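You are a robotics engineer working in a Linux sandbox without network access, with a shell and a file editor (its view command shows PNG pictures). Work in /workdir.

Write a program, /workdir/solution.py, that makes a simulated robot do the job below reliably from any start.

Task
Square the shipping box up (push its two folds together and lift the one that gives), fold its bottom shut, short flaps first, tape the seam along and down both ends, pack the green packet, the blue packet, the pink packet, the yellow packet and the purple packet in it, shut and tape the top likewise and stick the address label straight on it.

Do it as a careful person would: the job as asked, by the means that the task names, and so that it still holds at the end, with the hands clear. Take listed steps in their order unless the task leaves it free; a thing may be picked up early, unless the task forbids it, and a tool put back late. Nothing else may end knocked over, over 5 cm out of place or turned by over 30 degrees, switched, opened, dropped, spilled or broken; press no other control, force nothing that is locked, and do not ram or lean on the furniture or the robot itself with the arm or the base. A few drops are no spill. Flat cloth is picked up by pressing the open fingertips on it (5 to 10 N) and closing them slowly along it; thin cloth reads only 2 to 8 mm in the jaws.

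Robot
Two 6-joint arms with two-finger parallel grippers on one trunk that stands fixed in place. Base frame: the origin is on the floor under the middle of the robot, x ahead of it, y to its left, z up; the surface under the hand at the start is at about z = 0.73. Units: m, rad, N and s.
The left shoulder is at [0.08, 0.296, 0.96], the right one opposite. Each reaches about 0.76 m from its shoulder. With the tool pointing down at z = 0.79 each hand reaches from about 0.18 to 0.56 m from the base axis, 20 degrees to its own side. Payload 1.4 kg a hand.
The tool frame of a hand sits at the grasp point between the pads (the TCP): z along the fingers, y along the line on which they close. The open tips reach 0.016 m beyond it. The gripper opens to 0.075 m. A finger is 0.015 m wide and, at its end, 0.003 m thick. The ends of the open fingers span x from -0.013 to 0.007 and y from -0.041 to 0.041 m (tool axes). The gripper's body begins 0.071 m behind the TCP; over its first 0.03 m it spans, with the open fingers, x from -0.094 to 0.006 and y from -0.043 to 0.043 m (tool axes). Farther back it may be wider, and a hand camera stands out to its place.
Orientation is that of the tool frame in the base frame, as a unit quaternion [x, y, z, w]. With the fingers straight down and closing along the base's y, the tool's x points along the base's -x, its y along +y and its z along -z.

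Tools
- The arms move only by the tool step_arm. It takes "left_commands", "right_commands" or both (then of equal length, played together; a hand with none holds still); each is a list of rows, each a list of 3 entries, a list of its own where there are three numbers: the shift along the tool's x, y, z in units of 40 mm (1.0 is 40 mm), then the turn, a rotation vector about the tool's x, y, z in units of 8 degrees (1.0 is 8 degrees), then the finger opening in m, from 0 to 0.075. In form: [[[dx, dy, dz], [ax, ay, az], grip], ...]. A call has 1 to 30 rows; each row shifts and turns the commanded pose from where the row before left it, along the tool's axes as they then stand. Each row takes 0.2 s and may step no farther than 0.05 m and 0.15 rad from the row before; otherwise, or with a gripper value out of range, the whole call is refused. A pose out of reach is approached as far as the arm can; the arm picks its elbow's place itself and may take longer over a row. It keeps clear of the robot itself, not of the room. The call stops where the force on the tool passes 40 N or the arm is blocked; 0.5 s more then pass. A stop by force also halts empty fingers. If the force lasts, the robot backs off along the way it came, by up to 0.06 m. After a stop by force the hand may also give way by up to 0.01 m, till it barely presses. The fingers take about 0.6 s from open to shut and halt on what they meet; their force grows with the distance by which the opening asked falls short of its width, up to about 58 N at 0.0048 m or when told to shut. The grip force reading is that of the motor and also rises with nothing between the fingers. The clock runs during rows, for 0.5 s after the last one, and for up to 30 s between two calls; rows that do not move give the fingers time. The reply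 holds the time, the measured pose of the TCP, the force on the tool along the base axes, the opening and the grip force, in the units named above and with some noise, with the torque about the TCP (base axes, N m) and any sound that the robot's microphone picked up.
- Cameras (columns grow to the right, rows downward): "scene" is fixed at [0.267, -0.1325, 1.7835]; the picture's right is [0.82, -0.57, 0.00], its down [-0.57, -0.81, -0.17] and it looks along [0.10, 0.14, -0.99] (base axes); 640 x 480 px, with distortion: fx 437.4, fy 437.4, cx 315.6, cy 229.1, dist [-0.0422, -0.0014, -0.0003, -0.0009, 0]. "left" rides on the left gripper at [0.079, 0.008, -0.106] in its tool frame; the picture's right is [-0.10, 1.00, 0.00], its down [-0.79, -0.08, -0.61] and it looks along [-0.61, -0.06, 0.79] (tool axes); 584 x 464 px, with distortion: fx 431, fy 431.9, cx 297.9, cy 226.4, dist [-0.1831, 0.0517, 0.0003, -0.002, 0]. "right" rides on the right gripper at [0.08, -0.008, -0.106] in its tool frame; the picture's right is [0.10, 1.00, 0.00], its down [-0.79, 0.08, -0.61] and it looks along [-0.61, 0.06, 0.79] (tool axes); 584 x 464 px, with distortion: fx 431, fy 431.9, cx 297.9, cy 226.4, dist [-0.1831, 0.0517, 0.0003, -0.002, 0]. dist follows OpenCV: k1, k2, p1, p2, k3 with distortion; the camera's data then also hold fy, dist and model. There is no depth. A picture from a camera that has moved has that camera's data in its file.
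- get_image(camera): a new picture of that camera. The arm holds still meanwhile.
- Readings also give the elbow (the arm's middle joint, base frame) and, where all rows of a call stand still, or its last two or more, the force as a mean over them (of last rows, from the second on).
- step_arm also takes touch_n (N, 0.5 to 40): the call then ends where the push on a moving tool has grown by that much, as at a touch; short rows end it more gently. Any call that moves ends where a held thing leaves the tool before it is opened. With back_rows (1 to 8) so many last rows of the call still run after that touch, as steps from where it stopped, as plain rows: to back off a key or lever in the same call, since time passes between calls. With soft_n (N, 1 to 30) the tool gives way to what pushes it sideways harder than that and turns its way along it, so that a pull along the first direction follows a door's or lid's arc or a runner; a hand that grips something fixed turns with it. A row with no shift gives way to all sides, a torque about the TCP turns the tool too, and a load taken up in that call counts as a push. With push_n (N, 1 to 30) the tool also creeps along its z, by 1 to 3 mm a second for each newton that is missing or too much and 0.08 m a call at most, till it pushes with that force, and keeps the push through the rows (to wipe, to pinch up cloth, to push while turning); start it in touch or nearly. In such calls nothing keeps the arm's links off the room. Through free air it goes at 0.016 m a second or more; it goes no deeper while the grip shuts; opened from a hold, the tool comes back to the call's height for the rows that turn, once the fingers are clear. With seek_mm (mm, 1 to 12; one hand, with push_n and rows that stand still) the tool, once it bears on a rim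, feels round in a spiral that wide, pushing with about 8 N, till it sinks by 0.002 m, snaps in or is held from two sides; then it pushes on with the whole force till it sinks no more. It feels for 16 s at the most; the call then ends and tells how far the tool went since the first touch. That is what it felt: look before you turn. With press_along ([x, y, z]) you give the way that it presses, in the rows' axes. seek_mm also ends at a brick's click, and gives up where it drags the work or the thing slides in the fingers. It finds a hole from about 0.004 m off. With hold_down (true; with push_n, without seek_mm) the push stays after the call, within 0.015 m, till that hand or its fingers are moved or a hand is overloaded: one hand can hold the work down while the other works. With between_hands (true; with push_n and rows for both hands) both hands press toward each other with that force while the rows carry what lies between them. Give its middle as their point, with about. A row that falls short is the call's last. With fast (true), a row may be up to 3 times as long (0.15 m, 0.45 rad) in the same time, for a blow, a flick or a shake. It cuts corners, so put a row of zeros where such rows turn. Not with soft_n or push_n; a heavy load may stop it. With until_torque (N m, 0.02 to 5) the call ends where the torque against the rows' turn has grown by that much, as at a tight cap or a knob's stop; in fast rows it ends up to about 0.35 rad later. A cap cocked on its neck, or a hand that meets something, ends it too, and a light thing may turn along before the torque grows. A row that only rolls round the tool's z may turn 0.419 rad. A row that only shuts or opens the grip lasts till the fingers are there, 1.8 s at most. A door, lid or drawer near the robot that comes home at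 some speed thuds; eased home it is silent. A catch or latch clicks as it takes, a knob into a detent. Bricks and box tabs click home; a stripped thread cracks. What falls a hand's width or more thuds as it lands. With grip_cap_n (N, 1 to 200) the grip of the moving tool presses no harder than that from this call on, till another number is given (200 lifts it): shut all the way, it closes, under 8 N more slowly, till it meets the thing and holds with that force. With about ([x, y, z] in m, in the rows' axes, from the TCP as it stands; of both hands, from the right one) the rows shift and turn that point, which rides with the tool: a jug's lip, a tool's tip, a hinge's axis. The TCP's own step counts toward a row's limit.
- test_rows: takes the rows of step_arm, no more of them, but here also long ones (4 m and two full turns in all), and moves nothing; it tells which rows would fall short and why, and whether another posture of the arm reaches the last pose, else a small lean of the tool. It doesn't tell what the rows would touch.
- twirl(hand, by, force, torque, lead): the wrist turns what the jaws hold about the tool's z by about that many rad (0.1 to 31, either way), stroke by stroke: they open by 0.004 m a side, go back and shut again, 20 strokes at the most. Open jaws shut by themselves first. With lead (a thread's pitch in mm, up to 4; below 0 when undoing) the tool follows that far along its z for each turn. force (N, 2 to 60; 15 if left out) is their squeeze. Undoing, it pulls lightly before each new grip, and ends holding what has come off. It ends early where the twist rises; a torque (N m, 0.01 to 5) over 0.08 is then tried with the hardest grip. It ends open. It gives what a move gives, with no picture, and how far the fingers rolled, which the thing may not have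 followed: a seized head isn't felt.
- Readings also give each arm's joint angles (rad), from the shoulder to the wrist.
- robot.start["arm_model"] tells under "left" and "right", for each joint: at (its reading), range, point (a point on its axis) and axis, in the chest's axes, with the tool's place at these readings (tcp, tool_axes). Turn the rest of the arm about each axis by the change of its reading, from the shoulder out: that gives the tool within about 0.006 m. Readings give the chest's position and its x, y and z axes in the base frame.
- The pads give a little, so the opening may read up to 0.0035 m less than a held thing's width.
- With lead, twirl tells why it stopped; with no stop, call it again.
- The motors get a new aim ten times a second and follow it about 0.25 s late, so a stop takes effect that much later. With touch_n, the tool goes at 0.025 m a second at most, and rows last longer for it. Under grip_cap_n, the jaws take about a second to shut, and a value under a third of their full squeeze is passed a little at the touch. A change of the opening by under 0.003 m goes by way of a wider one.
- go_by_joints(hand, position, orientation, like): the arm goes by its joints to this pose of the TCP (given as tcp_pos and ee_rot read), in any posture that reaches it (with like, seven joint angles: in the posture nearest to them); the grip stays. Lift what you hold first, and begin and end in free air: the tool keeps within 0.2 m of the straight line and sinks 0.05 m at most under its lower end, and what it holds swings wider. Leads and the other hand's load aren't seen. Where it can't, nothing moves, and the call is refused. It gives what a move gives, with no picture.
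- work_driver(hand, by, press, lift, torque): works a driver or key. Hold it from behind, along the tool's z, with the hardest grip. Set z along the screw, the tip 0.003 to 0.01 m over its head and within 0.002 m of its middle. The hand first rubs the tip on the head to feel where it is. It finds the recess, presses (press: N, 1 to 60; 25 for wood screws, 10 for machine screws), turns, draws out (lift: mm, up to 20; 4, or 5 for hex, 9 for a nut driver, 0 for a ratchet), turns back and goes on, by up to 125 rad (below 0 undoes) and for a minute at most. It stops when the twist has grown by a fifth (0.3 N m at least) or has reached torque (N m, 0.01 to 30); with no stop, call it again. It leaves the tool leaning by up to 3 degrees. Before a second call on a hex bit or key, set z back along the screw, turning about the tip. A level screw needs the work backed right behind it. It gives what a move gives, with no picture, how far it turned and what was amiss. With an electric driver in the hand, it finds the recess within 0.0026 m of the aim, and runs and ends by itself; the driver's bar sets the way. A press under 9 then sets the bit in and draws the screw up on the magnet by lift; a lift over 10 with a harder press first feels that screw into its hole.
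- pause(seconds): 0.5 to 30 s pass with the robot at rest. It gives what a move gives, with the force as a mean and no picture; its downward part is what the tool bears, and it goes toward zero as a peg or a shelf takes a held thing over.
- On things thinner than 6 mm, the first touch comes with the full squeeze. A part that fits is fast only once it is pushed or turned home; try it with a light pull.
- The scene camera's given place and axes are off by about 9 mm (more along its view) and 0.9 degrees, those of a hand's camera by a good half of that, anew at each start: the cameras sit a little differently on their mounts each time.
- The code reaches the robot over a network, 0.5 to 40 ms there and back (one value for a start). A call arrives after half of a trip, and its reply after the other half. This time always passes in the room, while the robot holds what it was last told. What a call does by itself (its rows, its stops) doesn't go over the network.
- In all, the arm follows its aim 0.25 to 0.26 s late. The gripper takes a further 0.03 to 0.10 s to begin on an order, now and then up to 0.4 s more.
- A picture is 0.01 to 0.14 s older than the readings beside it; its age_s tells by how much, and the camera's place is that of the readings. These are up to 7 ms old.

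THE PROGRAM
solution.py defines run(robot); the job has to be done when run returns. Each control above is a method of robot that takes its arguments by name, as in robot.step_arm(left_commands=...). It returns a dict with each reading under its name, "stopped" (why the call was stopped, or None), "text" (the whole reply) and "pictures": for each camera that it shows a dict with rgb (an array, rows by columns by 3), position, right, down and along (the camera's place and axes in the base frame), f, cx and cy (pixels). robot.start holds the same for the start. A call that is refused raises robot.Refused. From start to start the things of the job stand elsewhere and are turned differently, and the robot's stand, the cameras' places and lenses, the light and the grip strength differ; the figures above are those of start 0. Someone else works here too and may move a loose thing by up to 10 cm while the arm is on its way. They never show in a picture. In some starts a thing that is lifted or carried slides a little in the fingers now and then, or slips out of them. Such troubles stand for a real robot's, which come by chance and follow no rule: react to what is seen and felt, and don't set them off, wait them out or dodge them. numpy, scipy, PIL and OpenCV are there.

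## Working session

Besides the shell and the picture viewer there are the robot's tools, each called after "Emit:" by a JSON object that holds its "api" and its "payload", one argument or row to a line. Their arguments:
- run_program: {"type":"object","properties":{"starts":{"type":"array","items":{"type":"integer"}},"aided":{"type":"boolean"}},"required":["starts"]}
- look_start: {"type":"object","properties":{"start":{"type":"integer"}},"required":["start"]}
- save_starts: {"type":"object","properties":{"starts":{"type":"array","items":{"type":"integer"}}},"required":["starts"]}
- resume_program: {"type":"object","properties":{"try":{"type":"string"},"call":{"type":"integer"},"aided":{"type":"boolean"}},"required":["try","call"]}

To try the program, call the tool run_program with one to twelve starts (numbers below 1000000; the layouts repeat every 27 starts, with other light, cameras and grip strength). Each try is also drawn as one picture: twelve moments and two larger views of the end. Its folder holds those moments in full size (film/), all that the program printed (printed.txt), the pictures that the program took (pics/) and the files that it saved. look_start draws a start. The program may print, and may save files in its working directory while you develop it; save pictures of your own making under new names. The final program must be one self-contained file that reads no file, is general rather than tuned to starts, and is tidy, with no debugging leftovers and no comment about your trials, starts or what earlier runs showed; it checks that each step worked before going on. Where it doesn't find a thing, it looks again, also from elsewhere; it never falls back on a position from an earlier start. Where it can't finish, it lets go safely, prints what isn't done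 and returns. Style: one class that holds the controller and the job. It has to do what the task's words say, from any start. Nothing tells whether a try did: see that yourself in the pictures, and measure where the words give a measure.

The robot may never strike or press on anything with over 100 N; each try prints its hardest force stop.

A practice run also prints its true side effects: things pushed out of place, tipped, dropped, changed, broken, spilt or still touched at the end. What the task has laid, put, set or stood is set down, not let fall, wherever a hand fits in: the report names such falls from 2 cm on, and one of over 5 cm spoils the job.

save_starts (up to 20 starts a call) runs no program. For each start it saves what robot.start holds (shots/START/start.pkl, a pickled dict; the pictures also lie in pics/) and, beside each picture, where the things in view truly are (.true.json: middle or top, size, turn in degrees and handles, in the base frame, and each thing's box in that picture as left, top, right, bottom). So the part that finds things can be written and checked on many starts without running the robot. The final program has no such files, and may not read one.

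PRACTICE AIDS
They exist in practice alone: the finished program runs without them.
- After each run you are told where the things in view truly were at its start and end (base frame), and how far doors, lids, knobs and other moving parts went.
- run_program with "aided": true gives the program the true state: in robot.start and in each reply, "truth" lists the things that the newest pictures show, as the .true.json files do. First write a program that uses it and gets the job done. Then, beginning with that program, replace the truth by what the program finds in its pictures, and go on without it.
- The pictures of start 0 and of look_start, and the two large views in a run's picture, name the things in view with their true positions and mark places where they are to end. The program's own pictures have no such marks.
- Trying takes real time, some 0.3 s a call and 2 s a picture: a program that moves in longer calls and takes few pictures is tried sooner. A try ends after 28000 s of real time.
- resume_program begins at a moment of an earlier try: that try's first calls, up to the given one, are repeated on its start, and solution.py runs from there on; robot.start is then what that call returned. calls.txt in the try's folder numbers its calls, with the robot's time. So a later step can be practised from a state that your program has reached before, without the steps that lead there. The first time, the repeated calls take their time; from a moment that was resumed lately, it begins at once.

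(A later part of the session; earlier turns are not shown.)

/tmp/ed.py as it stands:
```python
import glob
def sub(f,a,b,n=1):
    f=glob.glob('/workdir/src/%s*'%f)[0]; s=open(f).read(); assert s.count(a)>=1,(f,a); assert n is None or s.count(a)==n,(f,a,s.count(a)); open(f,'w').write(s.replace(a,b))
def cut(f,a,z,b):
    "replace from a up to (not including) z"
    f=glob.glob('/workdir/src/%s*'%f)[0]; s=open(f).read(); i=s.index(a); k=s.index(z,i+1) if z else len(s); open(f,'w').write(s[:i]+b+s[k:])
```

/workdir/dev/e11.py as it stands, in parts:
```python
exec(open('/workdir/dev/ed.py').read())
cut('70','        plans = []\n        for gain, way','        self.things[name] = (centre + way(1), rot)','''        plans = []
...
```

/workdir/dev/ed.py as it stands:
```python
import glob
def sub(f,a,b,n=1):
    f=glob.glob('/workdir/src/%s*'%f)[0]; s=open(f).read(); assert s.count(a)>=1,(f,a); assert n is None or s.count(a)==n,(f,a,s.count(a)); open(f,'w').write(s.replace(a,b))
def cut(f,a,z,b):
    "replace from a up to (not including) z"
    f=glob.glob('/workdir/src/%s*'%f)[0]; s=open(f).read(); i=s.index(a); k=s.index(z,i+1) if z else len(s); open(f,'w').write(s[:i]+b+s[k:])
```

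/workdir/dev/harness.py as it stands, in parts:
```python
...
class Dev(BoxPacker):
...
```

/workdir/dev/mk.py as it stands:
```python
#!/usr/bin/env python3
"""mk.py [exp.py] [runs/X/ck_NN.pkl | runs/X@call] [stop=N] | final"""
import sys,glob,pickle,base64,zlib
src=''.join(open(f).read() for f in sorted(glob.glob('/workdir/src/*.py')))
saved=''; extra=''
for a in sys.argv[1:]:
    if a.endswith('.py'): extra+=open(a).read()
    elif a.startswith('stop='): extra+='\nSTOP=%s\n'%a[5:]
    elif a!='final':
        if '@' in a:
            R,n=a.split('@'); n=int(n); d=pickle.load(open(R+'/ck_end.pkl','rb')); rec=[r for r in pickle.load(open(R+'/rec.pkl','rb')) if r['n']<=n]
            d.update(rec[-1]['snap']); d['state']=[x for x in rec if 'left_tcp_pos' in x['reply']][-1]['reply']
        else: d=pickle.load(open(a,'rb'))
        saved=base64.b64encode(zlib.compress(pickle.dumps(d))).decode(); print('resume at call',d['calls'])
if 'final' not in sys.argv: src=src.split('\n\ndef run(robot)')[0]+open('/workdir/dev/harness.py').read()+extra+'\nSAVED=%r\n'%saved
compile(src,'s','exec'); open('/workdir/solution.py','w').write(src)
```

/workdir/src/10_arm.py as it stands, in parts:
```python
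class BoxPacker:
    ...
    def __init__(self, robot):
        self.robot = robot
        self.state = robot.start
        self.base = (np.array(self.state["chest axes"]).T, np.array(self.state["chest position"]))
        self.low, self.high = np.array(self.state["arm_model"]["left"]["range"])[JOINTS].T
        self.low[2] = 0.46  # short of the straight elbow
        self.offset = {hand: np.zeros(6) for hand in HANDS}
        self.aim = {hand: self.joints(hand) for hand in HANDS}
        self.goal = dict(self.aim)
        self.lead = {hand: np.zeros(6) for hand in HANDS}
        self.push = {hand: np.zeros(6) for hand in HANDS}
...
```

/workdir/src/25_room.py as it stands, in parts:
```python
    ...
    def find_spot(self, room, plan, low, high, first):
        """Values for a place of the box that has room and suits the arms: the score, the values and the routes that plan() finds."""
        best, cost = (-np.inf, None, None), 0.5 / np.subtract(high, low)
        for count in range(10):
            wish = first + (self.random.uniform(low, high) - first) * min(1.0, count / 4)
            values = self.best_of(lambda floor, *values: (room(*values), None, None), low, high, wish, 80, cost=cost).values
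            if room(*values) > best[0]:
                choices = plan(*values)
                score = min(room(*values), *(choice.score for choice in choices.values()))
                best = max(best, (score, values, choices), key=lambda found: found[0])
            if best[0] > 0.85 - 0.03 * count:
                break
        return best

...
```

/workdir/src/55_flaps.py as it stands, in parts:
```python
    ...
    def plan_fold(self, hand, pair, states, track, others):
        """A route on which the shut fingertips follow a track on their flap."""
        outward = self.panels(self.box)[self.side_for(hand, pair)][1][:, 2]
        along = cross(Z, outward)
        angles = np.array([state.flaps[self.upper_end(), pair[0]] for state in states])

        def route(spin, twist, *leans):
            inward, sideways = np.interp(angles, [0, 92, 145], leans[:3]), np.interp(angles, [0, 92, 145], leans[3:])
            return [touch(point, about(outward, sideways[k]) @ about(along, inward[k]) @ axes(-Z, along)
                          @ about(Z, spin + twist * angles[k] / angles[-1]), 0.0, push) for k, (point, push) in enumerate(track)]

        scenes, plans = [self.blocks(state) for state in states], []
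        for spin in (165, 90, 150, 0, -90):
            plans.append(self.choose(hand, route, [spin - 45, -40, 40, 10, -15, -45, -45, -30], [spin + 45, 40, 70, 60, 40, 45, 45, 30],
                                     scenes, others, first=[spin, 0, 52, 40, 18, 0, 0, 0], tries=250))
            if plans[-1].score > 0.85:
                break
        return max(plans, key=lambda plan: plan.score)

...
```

```bash
cd /workdir; (timeout 400 python3 -m cProfile -o /tmp/p1.prof dev/dry.py 14 first=10 stop=11 > /tmp/d1.txt 2>&1 &); cat src/35_see*; for r in 114 116 120 125; do grep -hE "STEP|END" runs/060_start$r/log.txt | sed -E 's/.*(STEP [0-9]+|END).*t=([0-9]+) cpu=([0-9]+)/\2\/\3/' | tr '\n' ' '; echo; grep -h SPOT runs/060_start$r/log.txt | awk '{print $3,$4,$NF}' | tr '\n' ';'; echo; done; sleep 60; cat /tmp/d1.txt; python3 -c "
import pstats; pstats.Stats('/tmp/p1.prof').sort_stats('tottime').print_stats(14)" | tail -20 | cut -c1-130
```

```text
    # ---------------------------------------------------------------- finding outlines

    @staticmethod
    def sample(image, pixels):
        pixels = pixels.astype(np.float32)
        return cv2.remap(image, pixels[..., 0], pixels[..., 1], cv2.INTER_LINEAR)

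    def plan(self, view, image, height):
        """An image of a view as it falls on a level plane."""
        return self.sample(image, self.project(view, np.stack(np.broadcast_arrays(PLAN_X[:, None], PLAN_Y, height), -1)))

    @staticmethod
    def colours(view):
        """For each pixel the logarithms of red and of blue over green, and of blue."""
        if "colours" not in view:
            logs = np.log(cv2.GaussianBlur(view["rgb"].astype(np.float32), (0, 0), 0.7) + 5)
            view["colours"] = np.dstack([logs[..., ::2] - logs[..., 1:2], logs[..., 2]])
        return view["colours"]

    def table_grey(self, views):
        """The commonest greyish colour on the table in a camera's views."""
        middle = (np.abs(PLAN_X - 0.5) < 0.22)[:, None] & (np.abs(PLAN_Y - 0.17) < 0.42)
        seen = np.vstack([self.plan(view, self.colours(view), TABLE)[middle & (self.plan(view, view["clear"], TABLE) == 255)]
                          for view in views])
        grey = np.array([0.05, -0.02])
        for radius in (0.15, 0.1, 0.06, 0.04):
            grey = np.median(seen[np.linalg.norm(seen[:, :2] - grey[:2], axis=1) < radius], 0)
        return grey.astype(np.float32)

    def likeness(self, view, name):
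        """How much each pixel looks like a thing, from 0 to 1."""
        colours = self.colours(view) - self.grey[view["name"]]
        if name == "label":
            return np.clip(0.35 + colours[..., 2] / 0.8, 0, 1)
        size = np.hypot(*HUES[name])
        u, v = np.float32(HUES[name] / size)
        along, off = colours[..., 0] * u + colours[..., 1] * v, np.abs(colours[..., 0] * v - colours[..., 1] * u)
        return np.float32(np.clip(1.5 * along / size - 0.5, 0, 1) * np.clip(2 - off / (0.02 + 0.17 * np.abs(along)), 0, 1))

    @staticmethod
    def cover(view, blocks, height):
        """The cells of a plan that blocks cover in a view."""
        cells, eye = np.zeros((len(PLAN_X), len(PLAN_Y)), np.uint8), view["place"]
        for centre, rot, half in blocks:
            corners = centre + (CORNERS * half) @ rot.T - eye
            flat = eye + corners * (height - eye[2]) / np.minimum(corners[:, 2:], -0.01)
            polygon = np.round((flat[:, 1::-1] - [PLAN_Y[0], PLAN_X[0]]) / CELL * 8).astype(np.int32)
            cv2.fillConvexPoly(cells, cv2.convexHull(polygon), 1, shift=3)
        return cells

    def in_sight(self, view, hiders, height):
        """The cells of a plan that neither the robot nor anything higher hides."""
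        higher = [block for block in hiders if block[0][2] + np.abs(block[1][2]) @ block[2] > height + 0.01]
        return np.float32((self.plan(view, view["clear"], height) == 255) & (self.cover(view, higher, height) == 0))

    def search(self, name, view, shape, guess, turns, reach, hiders):
        """Where near a guess (x, y, yaw) a shape best covers the thing's colour: the score, the share in sight and the place."""
        height = np.mean([centre[2] for centre, _, _ in shape(*guess)])
        known = self.in_sight(view, hiders, height)
        seen = self.plan(view, self.likeness(view, name), height) * known
        for turns, reach, doubt in ((turns, reach + CELL, 0.0), (np.arange(-9, 10, 3), 0.03, 0.004))[:1 + bool(reach)]:
            found = []
            near = (np.hypot(PLAN_X[:, None] - guess[0], PLAN_Y - guess[1]) <= reach).astype(np.uint8)
            row, column = int((guess[0] - PLAN_X[0]) / CELL), int((guess[1] - PLAN_Y[0]) / CELL)
            for turned in turns:
                inside = self.cover(view, shape(guess[0], guess[1], guess[2] + turned), height)
                ring = cv2.dilate(inside, np.ones((7, 7), np.uint8)) - inside
                ring[row, column] |= 1 - inside[row, column]
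                left, top, width, depth = cv2.boundingRect(inside + ring)
                window = np.s_[top:top + depth, left:left + width]
                total = partial(cv2.filter2D, ddepth=-1, anchor=(column - left, row - top), borderType=cv2.BORDER_CONSTANT)
                scores = total(seen - 0.35 * known, kernel=np.float32(inside[window])) - total(seen, kernel=np.float32(ring[window]))
                _, score, _, (k, i) = cv2.minMaxLoc(scores, near)
                found.append((score / (0.65 * inside.sum() + 1) - doubt * abs(turned),
                              (guess[0] + (i - row) * CELL, guess[1] + (k - column) * CELL, guess[2] + turned)))
            score, guess = max(found)
        inside = self.cover(view, shape(*guess), height)
        return score, (known * inside).sum() / max(inside.sum(), 1), np.array(guess)

    @staticmethod
    def first_hit(eye, points, blocks):
        """How far along the way from the eye to each point the nearest block begins; infinite where there is none."""
        centres, rots, halves = blocks
        start, way = (eye - centres)[:, None] @ rots, (points - eye) @ rots + 1e-12
        ends = np.array([(sign * halves[:, None] - start) / way for sign in (1, -1)])
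        enter, leave = ends.min(0).max(-1), ends.max(0).min(-1)
        return np.where((enter < leave) & (leave > 0), enter, np.inf).min(0)

    @staticmethod
    def edge_points(blocks, spacing=0.007):
        """Points along the edges of blocks, and the edges' directions."""
        points, directions = [], []
        for centre, rot, half in blocks:
            for axis in range(3):
                count = int(2 * half[axis] / spacing + 0.5)
                shares = np.eye(3)[axis] * ((2 * np.arange(count) + 1) / max(count, 1))[:, None]
                points.append(centre + ((CORNERS[CORNERS[:, axis] < 0, None] + shares) * half).reshape(-1, 3) @ rot.T)
                directions.append(np.tile(rot[:, axis], (4 * count, 1)))
        return np.vstack(points), np.vstack(directions)

    def find_edges(self, name, view, points, directions, blocks, hiders, reach):
        """Of the points on the outline in a view: their indices, the outward directions, and how far out the true edge lies."""
        eye, sides = view["place"], cross(directions, points - view["place"])
        sides /= np.linalg.norm(sides, axis=1)[:, None]
        covered = [np.isfinite(self.first_hit(eye, points + sides * offset, blocks)) for offset in (-0.0002, 0.0002)]
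        sides *= np.where(covered[0], 1, -1)[:, None]
        index = np.flatnonzero(covered[0] != covered[1])
        step = np.linalg.norm(points.mean(0) - eye) / self.lens[view["name"]][0][0, 0] / 2
        offsets = step * np.arange(-int(reach / step) - 7, int(reach / step) + 8)
        if len(index):
            index = index[np.isinf(self.first_hit(eye, points[index] + sides[index] * 0.004, blocks))]
        if len(index):
            index = index[(self.first_hit(eye, points[index], hiders) > 0.99) & (
                self.sample(view["clear"], self.project(view, points[index, None] + sides[index, None] * offsets[::4, None])) == 255).all(1)]
        if not len(index):
            return index, sides[index], np.zeros(0), np.zeros(0)
        pixels = self.project(view, points[index, None] + sides[index, None] * offsets[:, None])
        sums = np.cumsum(self.sample(self.likeness(view, name), pixels), 1)
        within = (sums[:, 5:-5] - sums[:, :-10]) / 5
        drop = np.maximum(within - (sums[:, 10:] - sums[:, 5:-5]) / 5, 0)
        rgb = self.sample(view["rgb"].astype(np.float32), pixels)
        slope = np.linalg.norm(rgb[:, 7:-3] - rgb[:, 4:-6], axis=2)
        merit = (drop + 0.1 * within) * slope * np.exp(-0.5 * (offsets[5:-5] / reach) ** 2)
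        best, rows = np.clip(merit.argmax(1), 1, merit.shape[1] - 2), np.arange(len(index))
        before, peak, after = (slope[rows, best + k] for k in (-1, 0, 1))
        nudge = np.clip((after - before) / np.maximum(2 * (2 * peak - before - after), 1e-3), -1, 1)
        weights = np.maximum(np.clip(4 * drop[rows, best] - 0.6, 0, 1), 0.5 * within[rows, best] * (peak > 25))
        return index, sides[index], offsets[best + 5] + step * (0.5 + nudge), weights

    def fit(self, name, views, shape, guess, spread, hiders):
        """Adjust the values of a shape till its outline lies on the thing's edges. Returns them and the share that does."""
        values, spread = np.array(guess, float), np.array(spread, float)
        for reach in (0.016, 0.011, 0.007, 0.005, 0.004):
            blocks = shape(*values)
            points, directions = self.edge_points(blocks)
            moves = np.stack([self.edge_points(shape(*values + step))[0] - points for step in np.diag(spread) / 100], -1) * 100
            index, sides, offsets, weights = (np.concatenate(part) for part in zip(
                *[self.find_edges(name, view, points, directions, stack(blocks), stack(hiders), reach) for view in views]))
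            jac, step = np.einsum("ni,nik->nk", sides, moves[index]), np.zeros(len(values))
            for scale in np.array([1.0, 0.6, 0.4, 0.3, 0.3]) * reach:
                trust = weights / (1 + ((offsets - jac @ step) / scale) ** 2) ** 2 / 0.003 ** 2
                step = np.linalg.solve(jac.T * trust @ jac + np.eye(len(step)), jac.T * trust @ offsets + (guess - values) / spread)
            values = values + step * spread
        return values, (weights * (np.abs(offsets - jac @ step) < 0.0025)).sum() / max(len(index), 20)
0/0 71/24 257/52 467/117 490/118 537/134 607/152 653/164 690/173 725/183 768/197 1104/397 1127/398 1194/403 1219/405 1219/405 
roll_box 0.91 0.6s;bring_box 0.76 26.2s;roll_box 1.00 1.3s;roll_box 1.00 0.6s;bring_box 1.00 0.5s;bring_box 0.44 79.2s;bring_box 0.56 74.3s;
0/0 72/27 210/42 402/105 424/106 474/120 554/148 598/161 635/170 670/177 712/185 892/257 915/258 982/265 1008/267 1008/267 
roll_box 1.00 0.3s;bring_box 0.77 28.3s;roll_box 1.00 3.7s;roll_box 1.00 0.2s;bring_box 1.00 0.7s;bring_box 0.69 47.7s;
0/0 73/26 212/49 409/118 433/119 479/131 579/163 632/176 687/190 723/200 765/209 944/297 967/297 1034/303 1063/307 1063/307 
roll_box 1.00 2.7s;bring_box 0.77 30.4s;roll_box 1.00 1.0s;roll_box 1.00 1.2s;bring_box 1.00 0.8s;bring_box 1.00 0.6s;bring_box 0.65 61.1s;
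0/0 72/22 213/43 407/100 430/101 508/138 584/164 655/186 690/194 747/208 785/217 959/314 981/315 1050/321 1077/324 1077/325 
roll_box 1.00 0.4s;bring_box 0.77 25.4s;roll_box 1.00 3.0s;roll_box 1.00 0.9s;bring_box 1.00 0.6s;bring_box 0.55 78.3s;Traceback (most recent call last):
  File "<string>", line 2, in <module>
    import pstats; pstats.Stats('/tmp/p1.prof').sort_stats('tottime').print_stats(14)
                   ~~~~~~~~~~~~^^^^^^^^^^^^^^^^
    self.init(arg)
    ~~~~~~~~~^^^^^
    self.load_stats(arg)
    ~~~~~~~~~~~~~~~^^^^^
    with open(arg, 'rb') as f:
         ~~~~^^^^^^^^^^^
FileNotFoundError: [Errno 2] No such file or directory: '/tmp/p1.prof'
```

```bash
cd /workdir; sleep 25; cat /tmp/d1.txt; python3 -c "
import pstats; s=pstats.Stats('/tmp/p1.prof'); s.sort_stats('tottime').print_stats(12); s.sort_stats('cumtime').print_stats(32)" | grep -E "^ +[0-9]" | cut -c1-130; grep SPOT /tmp/dry/log14.txt
```

```text
#194 SPOT bring_box 0.67 [ 0.413  0.107 33.246] room 1.03 {'right': 0.67, 'left': 0.84, 'hold': 1.0} 69.4s
Traceback (most recent call last):
  File "<string>", line 2, in <module>
    import pstats; s=pstats.Stats('/tmp/p1.prof'); s.sort_stats('tottime').print_stats(12); s.sort_stats('cumtime').print_stats(32)
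                     ~~~~~~~~~~~~^^^^^^^^^^^^^^^^
    self.init(arg)
    ~~~~~~~~~^^^^^
    self.load_stats(arg)
    ~~~~~~~~~~~~~~~^^^^^
    with open(arg, 'rb') as f:
         ~~~~^^^^^^^^^^^
FileNotFoundError: [Errno 2] No such file or directory: '/tmp/p1.prof'
```

```bash
cd /workdir; sleep 8; cat /tmp/d1.txt; python3 -c "
import pstats; s=pstats.Stats('/tmp/p1.prof'); s.sort_stats('tottime').print_stats(12); s.sort_stats('cumtime').print_stats(32)" | grep -E "^ +[0-9]" | cut -c1-130
```

```text
14 step 11 116s cpu 93 low: 
         37202491 function calls (37186724 primitive calls) in 93.420 seconds
    51754    9.315    0.000    9.315    0.000 {built-in method scipy.spatial._distance_pybind.cdist_euclidean}
   100850    7.621    0.000   10.232    0.000 sol:533(gaps)
    98635    5.862    0.000   27.562    0.000 sol:541(room)
    99056    5.697    0.000   22.540    0.000 sol:502(body)
   723482    5.255    0.000    5.255    0.000 {Rodrigues}
   134564    5.003    0.000    9.682    0.000 sol:240(forward)
   925771    4.364    0.000    4.364    0.000 {method 'reduce' of 'numpy.ufunc' objects}
   305057    3.484    0.000    3.484    0.000 sol:181(cross)
   966486    3.126    0.000    3.379    0.000 sol:127(unit)
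   567486    2.829    0.000    3.332    0.000 sol:137(spun)
    29230    2.144    0.000    8.513    0.000 sol:284(inverse)
         37202491 function calls (37186724 primitive calls) in 93.420 seconds
    378/1    0.004    0.000   93.541   93.541 {built-in method builtins.exec}
        1    0.001    0.001   93.541   93.541 dev/dry.py:1(<module>)
        1    0.000    0.000   92.918   92.918 dev/dry.py:50(dry)
        1    0.000    0.000   92.910   92.910 sol:2371(work)
       12    0.000    0.000   92.910    7.742 sol:2487(attempt)
        1    0.000    0.000   92.908   92.908 sol:2357(attempt)
        1    0.000    0.000   92.908   92.908 sol:2491(run)
        1    0.000    0.000   92.908   92.908 sol:1992(seal)
        2    0.000    0.000   83.535   41.768 sol:1512(bring_box)
       86    0.954    0.011   83.244    0.968 sol:568(best_of)
        1    0.000    0.000   69.451   69.451 sol:2530(find_spot)
        1    0.001    0.001   69.396   69.396 sol:598(find_spot)
     2223    0.021    0.000   65.791    0.030 sol:1520(there)
       10    0.000    0.000   57.151    5.715 sol:1999(<lambda>)
       10    0.002    0.000   50.046    5.005 sol:1655(plan_long)
    20653    0.700    0.000   48.097    0.002 sol:548(rate)
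       56    0.002    0.000   34.376    0.614 sol:593(choose)
       12    0.001    0.000   33.552    2.796 sol:1563(plan_fold)
    12029    0.029    0.000   33.494    0.003 sol:596(<lambda>)
    98635    5.862    0.000   27.562    0.000 sol:541(room)
       21    0.002    0.000   25.484    1.214 sol:1876(plan_beside)
     6375    0.047    0.000   24.717    0.004 sol:1883(judge)
      443    0.007    0.000   24.450    0.055 sol:1524(room)
      426    0.001    0.000   23.540    0.055 sol:603(<lambda>)
    99056    5.697    0.000   22.540    0.000 sol:502(body)
     2217    0.025    0.000   20.397    0.009 sol:1998(<lambda>)
     2215    0.006    0.000   16.607    0.007 sol:1526(<genexpr>)
     2227    0.028    0.000   15.944    0.007 sol:1870(tape_room)
   723186    1.730    0.000   10.397    0.000 sol:145(about)
   100850    7.621    0.000   10.232    0.000 sol:533(gaps)
    11841    1.335    0.000   10.079    0.001 sol:1569(route)
```

```bash
cd /workdir; cat > /tmp/e3.py <<'E'
exec(open('/workdir/dev/ed.py').read())
sub('55','if plans[-1].score > 0.85:','if plans[-1].score > 0.9 - 0.05 * len(plans):')
sub('25','if best[0] > 0.85 - 0.03 * count:','if best[0] > 0.82 - 0.035 * count:')
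sub('10','''        self.robot = robot
''','''        cv2.setNumThreads(1)
        self.robot = robot
''')
E
python3 /tmp/e3.py; cat > dev/e42.py <<'E'

_heard=Dev.heard
def heard(s,name,kw,r):
    _heard(s,name,kw,r)
    if r.get('clock',0)>1650 and not DRY: raise KeyboardInterrupt
Dev.heard=heard
E
python3 dev/mk.py dev/e42.py; cp -r src /tmp/src_063
```

```text
(no output)
```

Emit:
{"api": "run_program", "payload": {
  "starts": [142,149,150,151,153,154,156,158,160,161,157,139],
  "aided": true
}}

```text
start 142: the program ran to its end; ended at 975 s after 389 calls; force stops 0; side effects: none; picture: runs/063_start142/film.png
truly, at the start (base frame, m): green packet middle [0.548, 0.239, 0.746], turned -90.0 degrees; shipping box inside top [0.24, 0.185, 0.818], turned -83.0 degrees; blue packet middle [0.507, 0.136, 0.745], turned 25.0 degrees; pink packet middle [0.536, 0.002, 0.742], turned -68.0 degrees; yellow packet middle [0.542, -0.089, 0.744], turned 175.0 degrees; purple packet middle [0.22, -0.175, 0.742], turned -158.0 degrees; address label middle [0.372, -0.186, 0.805], turned -72.0 degrees; shipping box back wall middle [0.305, 0.022, 0.742], turned to 178.0 degrees (shut 90.0, open 0.0); shipping box back bottom flap middle [0.212, 0.01, 0.742], turned to 0.0 degrees (shut 90.0, open 0.0); shipping box back top flap middle [0.398, 0.033, 0.742], turned to 0.0 degrees (shut 90.0, open 0.0); label feeder middle [0.397, -0.178, 0.767], turned -72.0 degrees; shipping box left wall middle [0.28, 0.225, 0.739], turned to 2.0 degrees (shut 90.0, open 0.0); shipping box left top flap middle [0.369, 0.236, 0.739], turned to 0.0 degrees (shut 90.0, open 0.0); shipping box front top flap middle [0.378, 0.202, 0.732], turned to 0.0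 degrees (shut 90.0, open 0.0); shipping box left bottom flap middle [0.191, 0.214, 0.739], turned to 0.0 degrees (shut 90.0, open 0.0); shipping box front bottom flap middle [0.191, 0.179, 0.732], turned to 0.0 degrees (shut 90.0, open 0.0)
truly, at the end (base frame, m): shipping box middle [0.281, 0.119, 0.782], turned 74.0 degrees; green packet middle [0.306, 0.11, 0.753], turned 75.0 degrees; shipping box inside top [0.364, 0.095, 0.738], turned 74.0 degrees; blue packet middle [0.421, 0.079, 0.752], turned 74.0 degrees; pink packet middle [0.365, 0.092, 0.747], turned 64.0 degrees; yellow packet middle [0.318, 0.102, 0.783], turned 165.0 degrees; purple packet middle [0.22, -0.175, 0.742], turned -158.0 degrees; address label middle [0.372, -0.186, 0.805], turned -72.0 degrees; shipping box right top flap middle [0.397, 0.211, 0.872], turned to 0.0 degrees (shut 90.0, open 0.0); shipping box front top flap middle [0.281, 0.119, 0.876], turned to 0.3 degrees (shut 90.0, open 0.0); shipping box right wall middle [0.397, 0.211, 0.782], turned to 90.8 degrees (shut 90.0, open 0.0); label feeder middle [0.397, -0.178, 0.767], turned -72.0 degrees; red tape gun middle [0.493, 0.427, 0.759], turned 12.0 degrees; red rag middle [0.405, -0.638, 0.747]; shipping box back top flap middle [0.447, 0.069, 0.876], turned to -0.1 degrees (shut 90.0, open 0.0); shipping box left top flap middle [0.33, -0.023, 0.872], turned to 0.0 degrees (shut 90.0, open 0.0)
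truly, parts that move: shipping box back wall turns from 90 (shut) to 0 (open) degrees: 178 at the start, 45 to 178 on the way, 89.2 at the end; shipping box back bottom flap turns from 90 (shut) to 0 (open) degrees: 0 at the start, 0 to 90.3 on the way, 90 at the end; shipping box back top flap turns from 90 (shut) to 0 (open) degrees: 0 at the start, -2.1 to 0.6 on the way, -0.1 at the end; shipping box left wall turns from 90 (shut) to 0 (open) degrees: 2 at the start, 2 to 135 on the way, 90.8 at the end; shipping box left top flap turns from 90 (shut) to 0 (open) degrees: 0 at the start, 0 to 0 on the way, 0 at the end; shipping box front top flap turns from 90 (shut) to 0 (open) degrees: 0 at the start, -0.2 to 1.5 on the way, 0.3 at the end; shipping box left bottom flap turns from 90 (shut) to 0 (open) degrees: 0 at the start, 0 to 149.1 on the way, 89.8 at the end; shipping box front bottom flap turns from 90 (shut) to 0 (open) degrees: 0 at the start, -1.1 to 90.3 on the way, 90.1 at the end
squaring the box: stopped in row 21 (left hand): the arm was blocked (arm near the other arm); the commanded pose is now the measured one
squaring the box: no free way for the right arm
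packing the purple packet: the purple packet is out of reach
packing the purple packet: the purple packet is out of reach
packing the purple packet: the purple packet is out of reach
packing the purple packet: the purple packet is out of reach
packing the purple packet: the purple packet is out of reach
packing the purple packet: the purple packet is out of reach
packing the purple packet: the purple packet is out of reach
Not done: packing the purple packet, sealing the top, laying the tape gun down, sticking the label

start 149: the program ran to its end; ended at 995 s after 432 calls; force stops 0; side effects: green packet was let fall 2 cm into its place; picture: runs/063_start149/film.png
truly, at the start (base frame, m): shipping box middle [0.353, 0.183, 0.732], turned -72.0 degrees; green packet middle [0.623, 0.263, 0.746], turned -87.0 degrees; shipping box inside top [0.311, 0.17, 0.818], turned -72.0 degrees; blue packet middle [0.589, 0.13, 0.745], turned -75.0 degrees; pink packet middle [0.64, -0.029, 0.742], turned 82.0 degrees; yellow packet middle [0.651, -0.133, 0.744], turned 69.0 degrees; purple packet middle [0.366, -0.186, 0.742], turned -109.0 degrees; address label middle [0.49, -0.169, 0.805], turned -102.0 degrees; shipping box left wall middle [0.343, 0.217, 0.739], turned to 2.0 degrees (shut 90.0, open 0.0); shipping box left top flap middle [0.428, 0.244, 0.739], turned to 0.0 degrees (shut 90.0, open 0.0); shipping box front top flap middle [0.443, 0.212, 0.732], turned to 0.0 degrees (shut 90.0, open 0.0); shipping box left bottom flap middle [0.257, 0.189, 0.739], turned to 0.0 degrees (shut 90.0, open 0.0); shipping box front bottom flap middle [0.264, 0.154, 0.732], turned to 0.0 degrees (shut 90.0, open 0.0); red rag middle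 [0.505, -0.638, 0.747]; red tape gun middle [0.466, 0.446, 0.759], turned 12.0 degrees; shipping box back wall middle [0.406, 0.022, 0.742], turned to 178.0 degrees (shut 90.0, open 0.0)
truly, at the end (base frame, m): shipping box middle [0.254, 0.128, 0.782], turned 77.0 degrees; green packet middle [0.306, 0.117, 0.753], turned 75.0 degrees; shipping box inside top [0.339, 0.108, 0.738], turned 77.0 degrees; blue packet middle [0.589, 0.13, 0.745], turned -75.0 degrees; pink packet middle [0.64, -0.029, 0.742], turned 82.0 degrees; yellow packet middle [0.651, -0.133, 0.744], turned 69.0 degrees; purple packet middle [0.366, -0.186, 0.742], turned -109.0 degrees; address label middle [0.49, -0.169, 0.805], turned -102.0 degrees; shipping box right top flap middle [0.367, 0.227, 0.872], turned to 0.0 degrees (shut 90.0, open 0.0); shipping box front top flap middle [0.254, 0.128, 0.876], turned to 0.1 degrees (shut 90.0, open 0.0); shipping box right wall middle [0.367, 0.227, 0.782], turned to 89.6 degrees (shut 90.0, open 0.0); red tape gun middle [0.466, 0.442, 0.759], turned 13.0 degrees; shipping box back top flap middle [0.424, 0.089, 0.876], turned to 0.1 degrees (shut 90.0, open 0.0); shipping box right bottom flap middle [0.357, 0.185, 0.736], turned to 90.0 degrees (shut 90.0, open 0.0); shipping box left top flap middle [0.311, -0.01, 0.872], turned to 0.3 degrees (shut 90.0, open 0.0)
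truly, parts that move: shipping box left wall turns from 90 (shut) to 0 (open) degrees: 2 at the start, 2 to 135 on the way, 89.6 at the end; shipping box left top flap turns from 90 (shut) to 0 (open) degrees: 0 at the start, 0 to 0.3 on the way, 0.3 at the end; shipping box front top flap turns from 90 (shut) to 0 (open) degrees: 0 at the start, 0 to 1.4 on the way, 0.1 at the end; shipping box left bottom flap turns from 90 (shut) to 0 (open) degrees: 0 at the start, 0 to 152.2 on the way, 90 at the end; shipping box front bottom flap turns from 90 (shut) to 0 (open) degrees: 0 at the start, -1.5 to 90.4 on the way, 90.2 at the end; shipping box back wall turns from 90 (shut) to 0 (open) degrees: 178 at the start, 45 to 178 on the way, 90.4 at the end; shipping box back top flap turns from 90 (shut) to 0 (open) degrees: 0 at the start, -1.5 to 0.4 on the way, 0.1 at the end; shipping box back bottom flap turns from 90 (shut) to 0 (open) degrees: 0 at the start, -1.4 to 90.4 on the way, 90.2 at the end
packing the green packet: stopped in row 2 (left hand): the held thing left the tool; the commanded pose is now the measured one
packing the green packet: a packet has slipped out of the fingers
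packing the green packet: the green packet isn't in sight
packing the green packet: the green packet isn't in sight
packing the green packet: the green packet isn't in sight
packing the green packet: the green packet isn't in sight
packing the green packet: the green packet isn't in sight
Not done: packing the green packet, packing the blue packet, packing the pink packet, packing the yellow packet, packing the purple packet, sealing the top, laying the tape gun down, sticking the label

start 150: the program ran to its end; ended at 1140 s after 465 calls; force stops 0; side effects: none; picture: runs/063_start150/film.png
truly, at the start (base frame, m): shipping box middle [0.42, 0.202, 0.732], turned -99.0 degrees; green packet middle [0.635, 0.268, 0.746], turned 25.0 degrees; shipping box inside top [0.376, 0.209, 0.818], turned -99.0 degrees; blue packet middle [0.629, 0.129, 0.745], turned 30.0 degrees; pink packet middle [0.591, 0.007, 0.742], turned 114.0 degrees; yellow packet middle [0.634, -0.102, 0.744], turned 44.0 degrees; purple packet middle [0.354, -0.127, 0.742], turned 68.0 degrees; address label middle [0.475, -0.186, 0.805], turned -85.0 degrees; shipping box left bottom flap middle [0.336, 0.25, 0.739], turned to 0.0 degrees (shut 90.0, open 0.0); shipping box left wall middle [0.425, 0.237, 0.739], turned to 2.0 degrees (shut 90.0, open 0.0); shipping box front bottom flap middle [0.327, 0.216, 0.732], turned to 0.0 degrees (shut 90.0, open 0.0); shipping box left top flap middle [0.514, 0.224, 0.739], turned to 0.0 degrees (shut 90.0, open 0.0); shipping box front top flap middle [0.513, 0.188, 0.732], turned to 0.0 degrees (shut 90.0, open 0.0); shipping box back bottom flap middle [0.302, 0.048, 0.742], turned to 0.0 degrees (shut 90.0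, open 0.0); shipping box back wall middle [0.395, 0.034, 0.742], turned to 178.0 degrees (shut 90.0, open 0.0); red rag middle [0.505, -0.638, 0.747]
truly, at the end (base frame, m): shipping box middle [0.371, 0.197, 0.782], turned 31.0 degrees; address label middle [0.385, 0.149, 0.835], turned -58.0 degrees; shipping box front top flap middle [0.393, 0.16, 0.833], turned to 90.3 degrees (shut 90.0, open 0.0); red tape gun middle [0.465, 0.445, 0.759], turned 0.0 degrees; shipping box right top flap middle [0.48, 0.163, 0.827], turned to 93.1 degrees (shut 90.0, open 0.0); shipping box left top flap middle [0.347, 0.079, 0.828], turned to 91.6 degrees (shut 90.0, open 0.0); shipping box back top flap middle [0.434, 0.082, 0.833], turned to 90.1 degrees (shut 90.0, open 0.0); shipping box right wall middle [0.518, 0.184, 0.782], turned to 91.7 degrees (shut 90.0, open 0.0); shipping box left wall middle [0.31, 0.058, 0.782], turned to 91.7 degrees (shut 90.0, open 0.0)
truly, parts that move: shipping box left bottom flap turns from 90 (shut) to 0 (open) degrees: 0 at the start, 0 to 154.7 on the way, 89.8 at the end; shipping box left wall turns from 90 (shut) to 0 (open) degrees: 2 at the start, 2 to 135 on the way, 91.7 at the end; shipping box front bottom flap turns from 90 (shut) to 0 (open) degrees: 0 at the start, -0.3 to 90.3 on the way, 90 at the end; shipping box left top flap turns from 90 (shut) to 0 (open) degrees: 0 at the start, 0 to 151.3 on the way, 91.6 at the end; shipping box front top flap turns from 90 (shut) to 0 (open) degrees: 0 at the start, -0.1 to 90.4 on the way, 90.3 at the end; shipping box back bottom flap turns from 90 (shut) to 0 (open) degrees: 0 at the start, 0 to 90.4 on the way, 90 at the end; shipping box back wall turns from 90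 (shut) to 0 (open) degrees: 178 at the start, 45 to 178 on the way, 88.3 at the end; shipping box back top flap turns from 90 (shut) to 0 (open) degrees: 0 at the start, -0.1 to 90.3 on the way, 90.1 at the end
packing the pink packet: stopped in row 1 (left hand): the held thing left the tool; the commanded pose is now the measured one
The box is packed, taped and labelled.

start 151: the program ran to its end; ended at 1052 s after 402 calls; force stops 0; side effects: none; picture: runs/063_start151/film.png
truly, at the start (base frame, m): shipping box middle [0.415, 0.235, 0.732], turned -90.0 degrees; green packet middle [0.61, 0.32, 0.746], turned -87.0 degrees; shipping box inside top [0.37, 0.235, 0.818], turned -90.0 degrees; blue packet middle [0.61, 0.2, 0.745], turned -92.0 degrees; pink packet middle [0.633, 0.083, 0.742], turned -59.0 degrees; yellow packet middle [0.649, -0.114, 0.744], turned -131.0 degrees; purple packet middle [0.293, -0.139, 0.742], turned 33.0 degrees; address label middle [0.48, -0.15, 0.805], turned -90.0 degrees; shipping box left bottom flap middle [0.325, 0.27, 0.739], turned to 0.0 degrees (shut 90.0, open 0.0); shipping box front bottom flap middle [0.321, 0.235, 0.732], turned to 0.0 degrees (shut 90.0, open 0.0); shipping box left wall middle [0.415, 0.27, 0.739], turned to 2.0 degrees (shut 90.0, open 0.0); shipping box back bottom flap middle [0.321, 0.065, 0.742], turned to 0.0 degrees (shut 90.0, open 0.0); shipping box back wall middle [0.415, 0.065, 0.742], turned to 178.0 degrees (shut 90.0, open 0.0); shipping box left top flap middle [0.505, 0.27, 0.739], turned to 0.0 degrees (shut 90.0, open 0.0); red rag middle [0.505, -0.588, 0.747]; shipping box front top flap middle [0.509, 0.235, 0.732], turned to 0.0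 degrees (shut 90.0, open 0.0)
truly, at the end (base frame, m): shipping box middle [0.262, 0.13, 0.782], turned 76.0 degrees; green packet middle [0.334, 0.117, 0.751], turned -104.0 degrees; blue packet middle [0.397, 0.098, 0.752], turned -106.0 degrees; pink packet middle [0.34, 0.112, 0.779], turned 78.0 degrees; yellow packet middle [0.282, 0.125, 0.771], turned -14.0 degrees; purple packet middle [0.387, 0.097, 0.793], turned 167.0 degrees; address label middle [0.48, -0.15, 0.805], turned -90.0 degrees; shipping box right top flap middle [0.375, 0.227, 0.872], turned to -0.0 degrees (shut 90.0, open 0.0); shipping box front top flap middle [0.262, 0.13, 0.876], turned to -0.3 degrees (shut 90.0, open 0.0); shipping box right wall middle [0.376, 0.227, 0.782], turned to 89.9 degrees (shut 90.0, open 0.0); tub's lid middle [0.04, 0.698, 1.048], turned 90.0 degrees; small tub middle [0.04, 0.698, 1.0], turned 90.0 degrees; red tape gun middle [0.474, 0.456, 0.759], turned 10.0 degrees; shipping box back top flap middle [0.43, 0.088, 0.876], turned to 0.3 degrees (shut 90.0, open 0.0); shipping box right bottom flap middle [0.365, 0.185, 0.735], turned to 89.7 degrees (shut 90.0, open 0.0); shipping box left top flap middle [0.317, -0.009, 0.872], turned to 0.1 degrees (shut 90.0, open 0.0)
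truly, parts that move: shipping box left bottom flap turns from 90 (shut) to 0 (open) degrees: 0 at the start, 0 to 149 on the way, 89.7 at the end; shipping box front bottom flap turns from 90 (shut) to 0 (open) degrees: 0 at the start, 0 to 90.3 on the way, 90 at the end; shipping box left wall turns from 90 (shut) to 0 (open) degrees: 2 at the start, 2 to 135 on the way, 89.9 at the end; shipping box back bottom flap turns from 90 (shut) to 0 (open) degrees: 0 at the start, 0 to 90.3 on the way, 90 at the end; shipping box back wall turns from 90 (shut) to 0 (open) degrees: 178 at the start, 45 to 178 on the way, 90.1 at the end; shipping box left top flap turns from 90 (shut) to 0 (open) degrees: 0 at the start, 0 to 0.1 on the way, 0.1 at the end; shipping box front top flap turns from 90 (shut) to 0 (open) degrees: 0 at the start, -0.3 to 2 on the way, -0.3 at the end; shipping box back top flap turns from 90 (shut) to 0 (open) degrees: 0 at the start, -0.9 to 0.3 on the way, 0.3 at the end
packing the green packet: stopped in row 3 (left hand): the held thing left the tool; the commanded pose is now the measured one
packing the blue packet: the fingers have missed the blue packet
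sealing the top: there is no room to work on the box
sealing the top: there is no room to work on the box
sealing the top: there is no room to work on the box
sealing the top: there is no room to work on the box
sealing the top: there is no room to work on the box
sealing the top: there is no room to work on the box
sealing the top: there is no room to work on the box
Not done: sealing the top, laying the tape gun down, sticking the label

start 153: the program ran to its end; ended at 1109 s after 458 calls; force stops 0; side effects: none; picture: runs/063_start153/film.png
truly, at the start (base frame, m): shipping box middle [0.415, 0.235, 0.732], turned -90.0 degrees; green packet middle [0.61, 0.32, 0.746], turned -87.0 degrees; shipping box inside top [0.37, 0.235, 0.818], turned -90.0 degrees; blue packet middle [0.652, 0.022, 0.745], turned -179.0 degrees; pink packet middle [0.645, 0.102, 0.742], turned 34.0 degrees; yellow packet middle [0.632, -0.137, 0.744], turned -127.0 degrees; purple packet middle [0.324, -0.164, 0.742], turned -134.0 degrees; address label middle [0.48, -0.15, 0.805], turned -90.0 degrees; shipping box left bottom flap middle [0.325, 0.27, 0.739], turned to 0.0 degrees (shut 90.0, open 0.0); shipping box front bottom flap middle [0.321, 0.235, 0.732], turned to 0.0 degrees (shut 90.0, open 0.0); red rag middle [0.505, -0.588, 0.747]; shipping box left wall middle [0.415, 0.27, 0.739], turned to 2.0 degrees (shut 90.0, open 0.0); shipping box back bottom flap middle [0.321, 0.065, 0.742], turned to 0.0 degrees (shut 90.0, open 0.0); shipping box left top flap middle [0.505, 0.27, 0.739], turned to 0.0 degrees (shut 90.0, open 0.0); shipping box front top flap middle [0.509, 0.235, 0.732], turned to 0.0 degrees (shut 90.0, open 0.0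); shipping box back wall middle [0.415, 0.065, 0.742], turned to 178.0 degrees (shut 90.0, open 0.0)
truly, at the end (base frame, m): shipping box middle [0.366, 0.201, 0.782], turned 33.0 degrees; address label middle [0.387, 0.163, 0.835], turned -57.0 degrees; shipping box front top flap middle [0.39, 0.165, 0.833], turned to 90.2 degrees (shut 90.0, open 0.0); tub's lid middle [0.04, 0.698, 1.048], turned 90.0 degrees; small tub middle [0.04, 0.698, 1.0], turned 90.0 degrees; red tape gun middle [0.472, 0.458, 0.759], turned 10.0 degrees; shipping box right top flap middle [0.476, 0.171, 0.828], turned to 90.9 degrees (shut 90.0, open 0.0); shipping box left top flap middle [0.346, 0.083, 0.829], turned to 90.8 degrees (shut 90.0, open 0.0); shipping box back top flap middle [0.432, 0.088, 0.833], turned to 90.1 degrees (shut 90.0, open 0.0); shipping box right wall middle [0.513, 0.193, 0.782], turned to 91.9 degrees (shut 90.0, open 0.0)
truly, parts that move: shipping box left bottom flap turns from 90 (shut) to 0 (open) degrees: 0 at the start, 0 to 151.5 on the way, 89.7 at the end; shipping box front bottom flap turns from 90 (shut) to 0 (open) degrees: 0 at the start, 0 to 90.3 on the way, 90 at the end; shipping box left wall turns from 90 (shut) to 0 (open) degrees: 2 at the start, 2 to 135 on the way, 91.9 at the end; shipping box back bottom flap turns from 90 (shut) to 0 (open) degrees: 0 at the start, 0 to 90.3 on the way, 90 at the end; shipping box left top flap turns from 90 (shut) to 0 (open) degrees: 0 at the start, 0 to 150.1 on the way, 90.8 at the end; shipping box front top flap turns from 90 (shut) to 0 (open) degrees: 0 at the start, -0.1 to 90.3 on the way, 90.2 at the end; shipping box back wall turns from 90 (shut) to 0 (open) degrees: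 178 at the start, 45 to 178 on the way, 88.1 at the end; shipping box back top flap turns from 90 (shut) to 0 (open) degrees: 0 at the start, -1.1 to 90.3 on the way, 90.1 at the end
The box is packed, taped and labelled.

start 154: the program ran to its end; ended at 1653 s after 603 calls; force stops 0; side effects: none; picture: runs/063_start154/film.png
truly, at the start (base frame, m): shipping box middle [0.413, 0.243, 0.732], turned -82.0 degrees; green packet middle [0.695, 0.371, 0.746], turned -80.0 degrees; shipping box inside top [0.368, 0.237, 0.818], turned -82.0 degrees; blue packet middle [0.69, 0.16, 0.745], turned -1.0 degrees; pink packet middle [0.636, 0.059, 0.742], turned -27.0 degrees; yellow packet middle [0.664, -0.052, 0.744], turned -24.0 degrees; purple packet middle [0.412, -0.116, 0.742], turned 56.0 degrees; address label middle [0.518, -0.101, 0.805], turned -88.0 degrees; shipping box left bottom flap middle [0.319, 0.265, 0.739], turned to 0.0 degrees (shut 90.0, open 0.0); shipping box front bottom flap middle [0.32, 0.23, 0.732], turned to 0.0 degrees (shut 90.0, open 0.0); shipping box left wall middle [0.408, 0.278, 0.739], turned to 2.0 degrees (shut 90.0, open 0.0); red rag middle [0.555, -0.538, 0.747]; shipping box back bottom flap middle [0.344, 0.062, 0.742], turned to 0.0 degrees (shut 90.0, open 0.0); shipping box left top flap middle [0.497, 0.291, 0.739], turned to 0.0 degrees (shut 90.0, open 0.0); shipping box front top flap middle [0.505, 0.256, 0.732], turned to 0.0 degrees (shut 90.0, open 0.0); shipping box back wall middle [0.437, 0.075, 0.742], turned to 178.0 degrees (shut 90.0, open 0.0)
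truly, at the end (base frame, m): shipping box middle [0.364, 0.181, 0.782], turned 35.0 degrees; address label middle [0.518, -0.101, 0.805], turned -88.0 degrees; shipping box right top flap middle [0.481, 0.156, 0.829], turned to 90.3 degrees (shut 90.0, open 0.0); shipping box back top flap middle [0.444, 0.077, 0.833], turned to 90.2 degrees (shut 90.0, open 0.0); shipping box front top flap middle [0.39, 0.146, 0.833], turned to 90.3 degrees (shut 90.0, open 0.0); shipping box back wall middle [0.469, 0.042, 0.782], turned to 91.6 degrees (shut 90.0, open 0.0); shipping box left top flap middle [0.352, 0.067, 0.828], turned to 91.0 degrees (shut 90.0, open 0.0); shipping box left wall middle [0.317, 0.041, 0.782], turned to 88.4 degrees (shut 90.0, open 0.0); label feeder middle [0.544, -0.101, 0.767], turned -88.0 degrees; parcel leaflet middle [0.863, 0.161, 0.863], turned -95.0 degrees; red tape gun middle [0.468, 0.628, 0.759], turned -27.0 degrees
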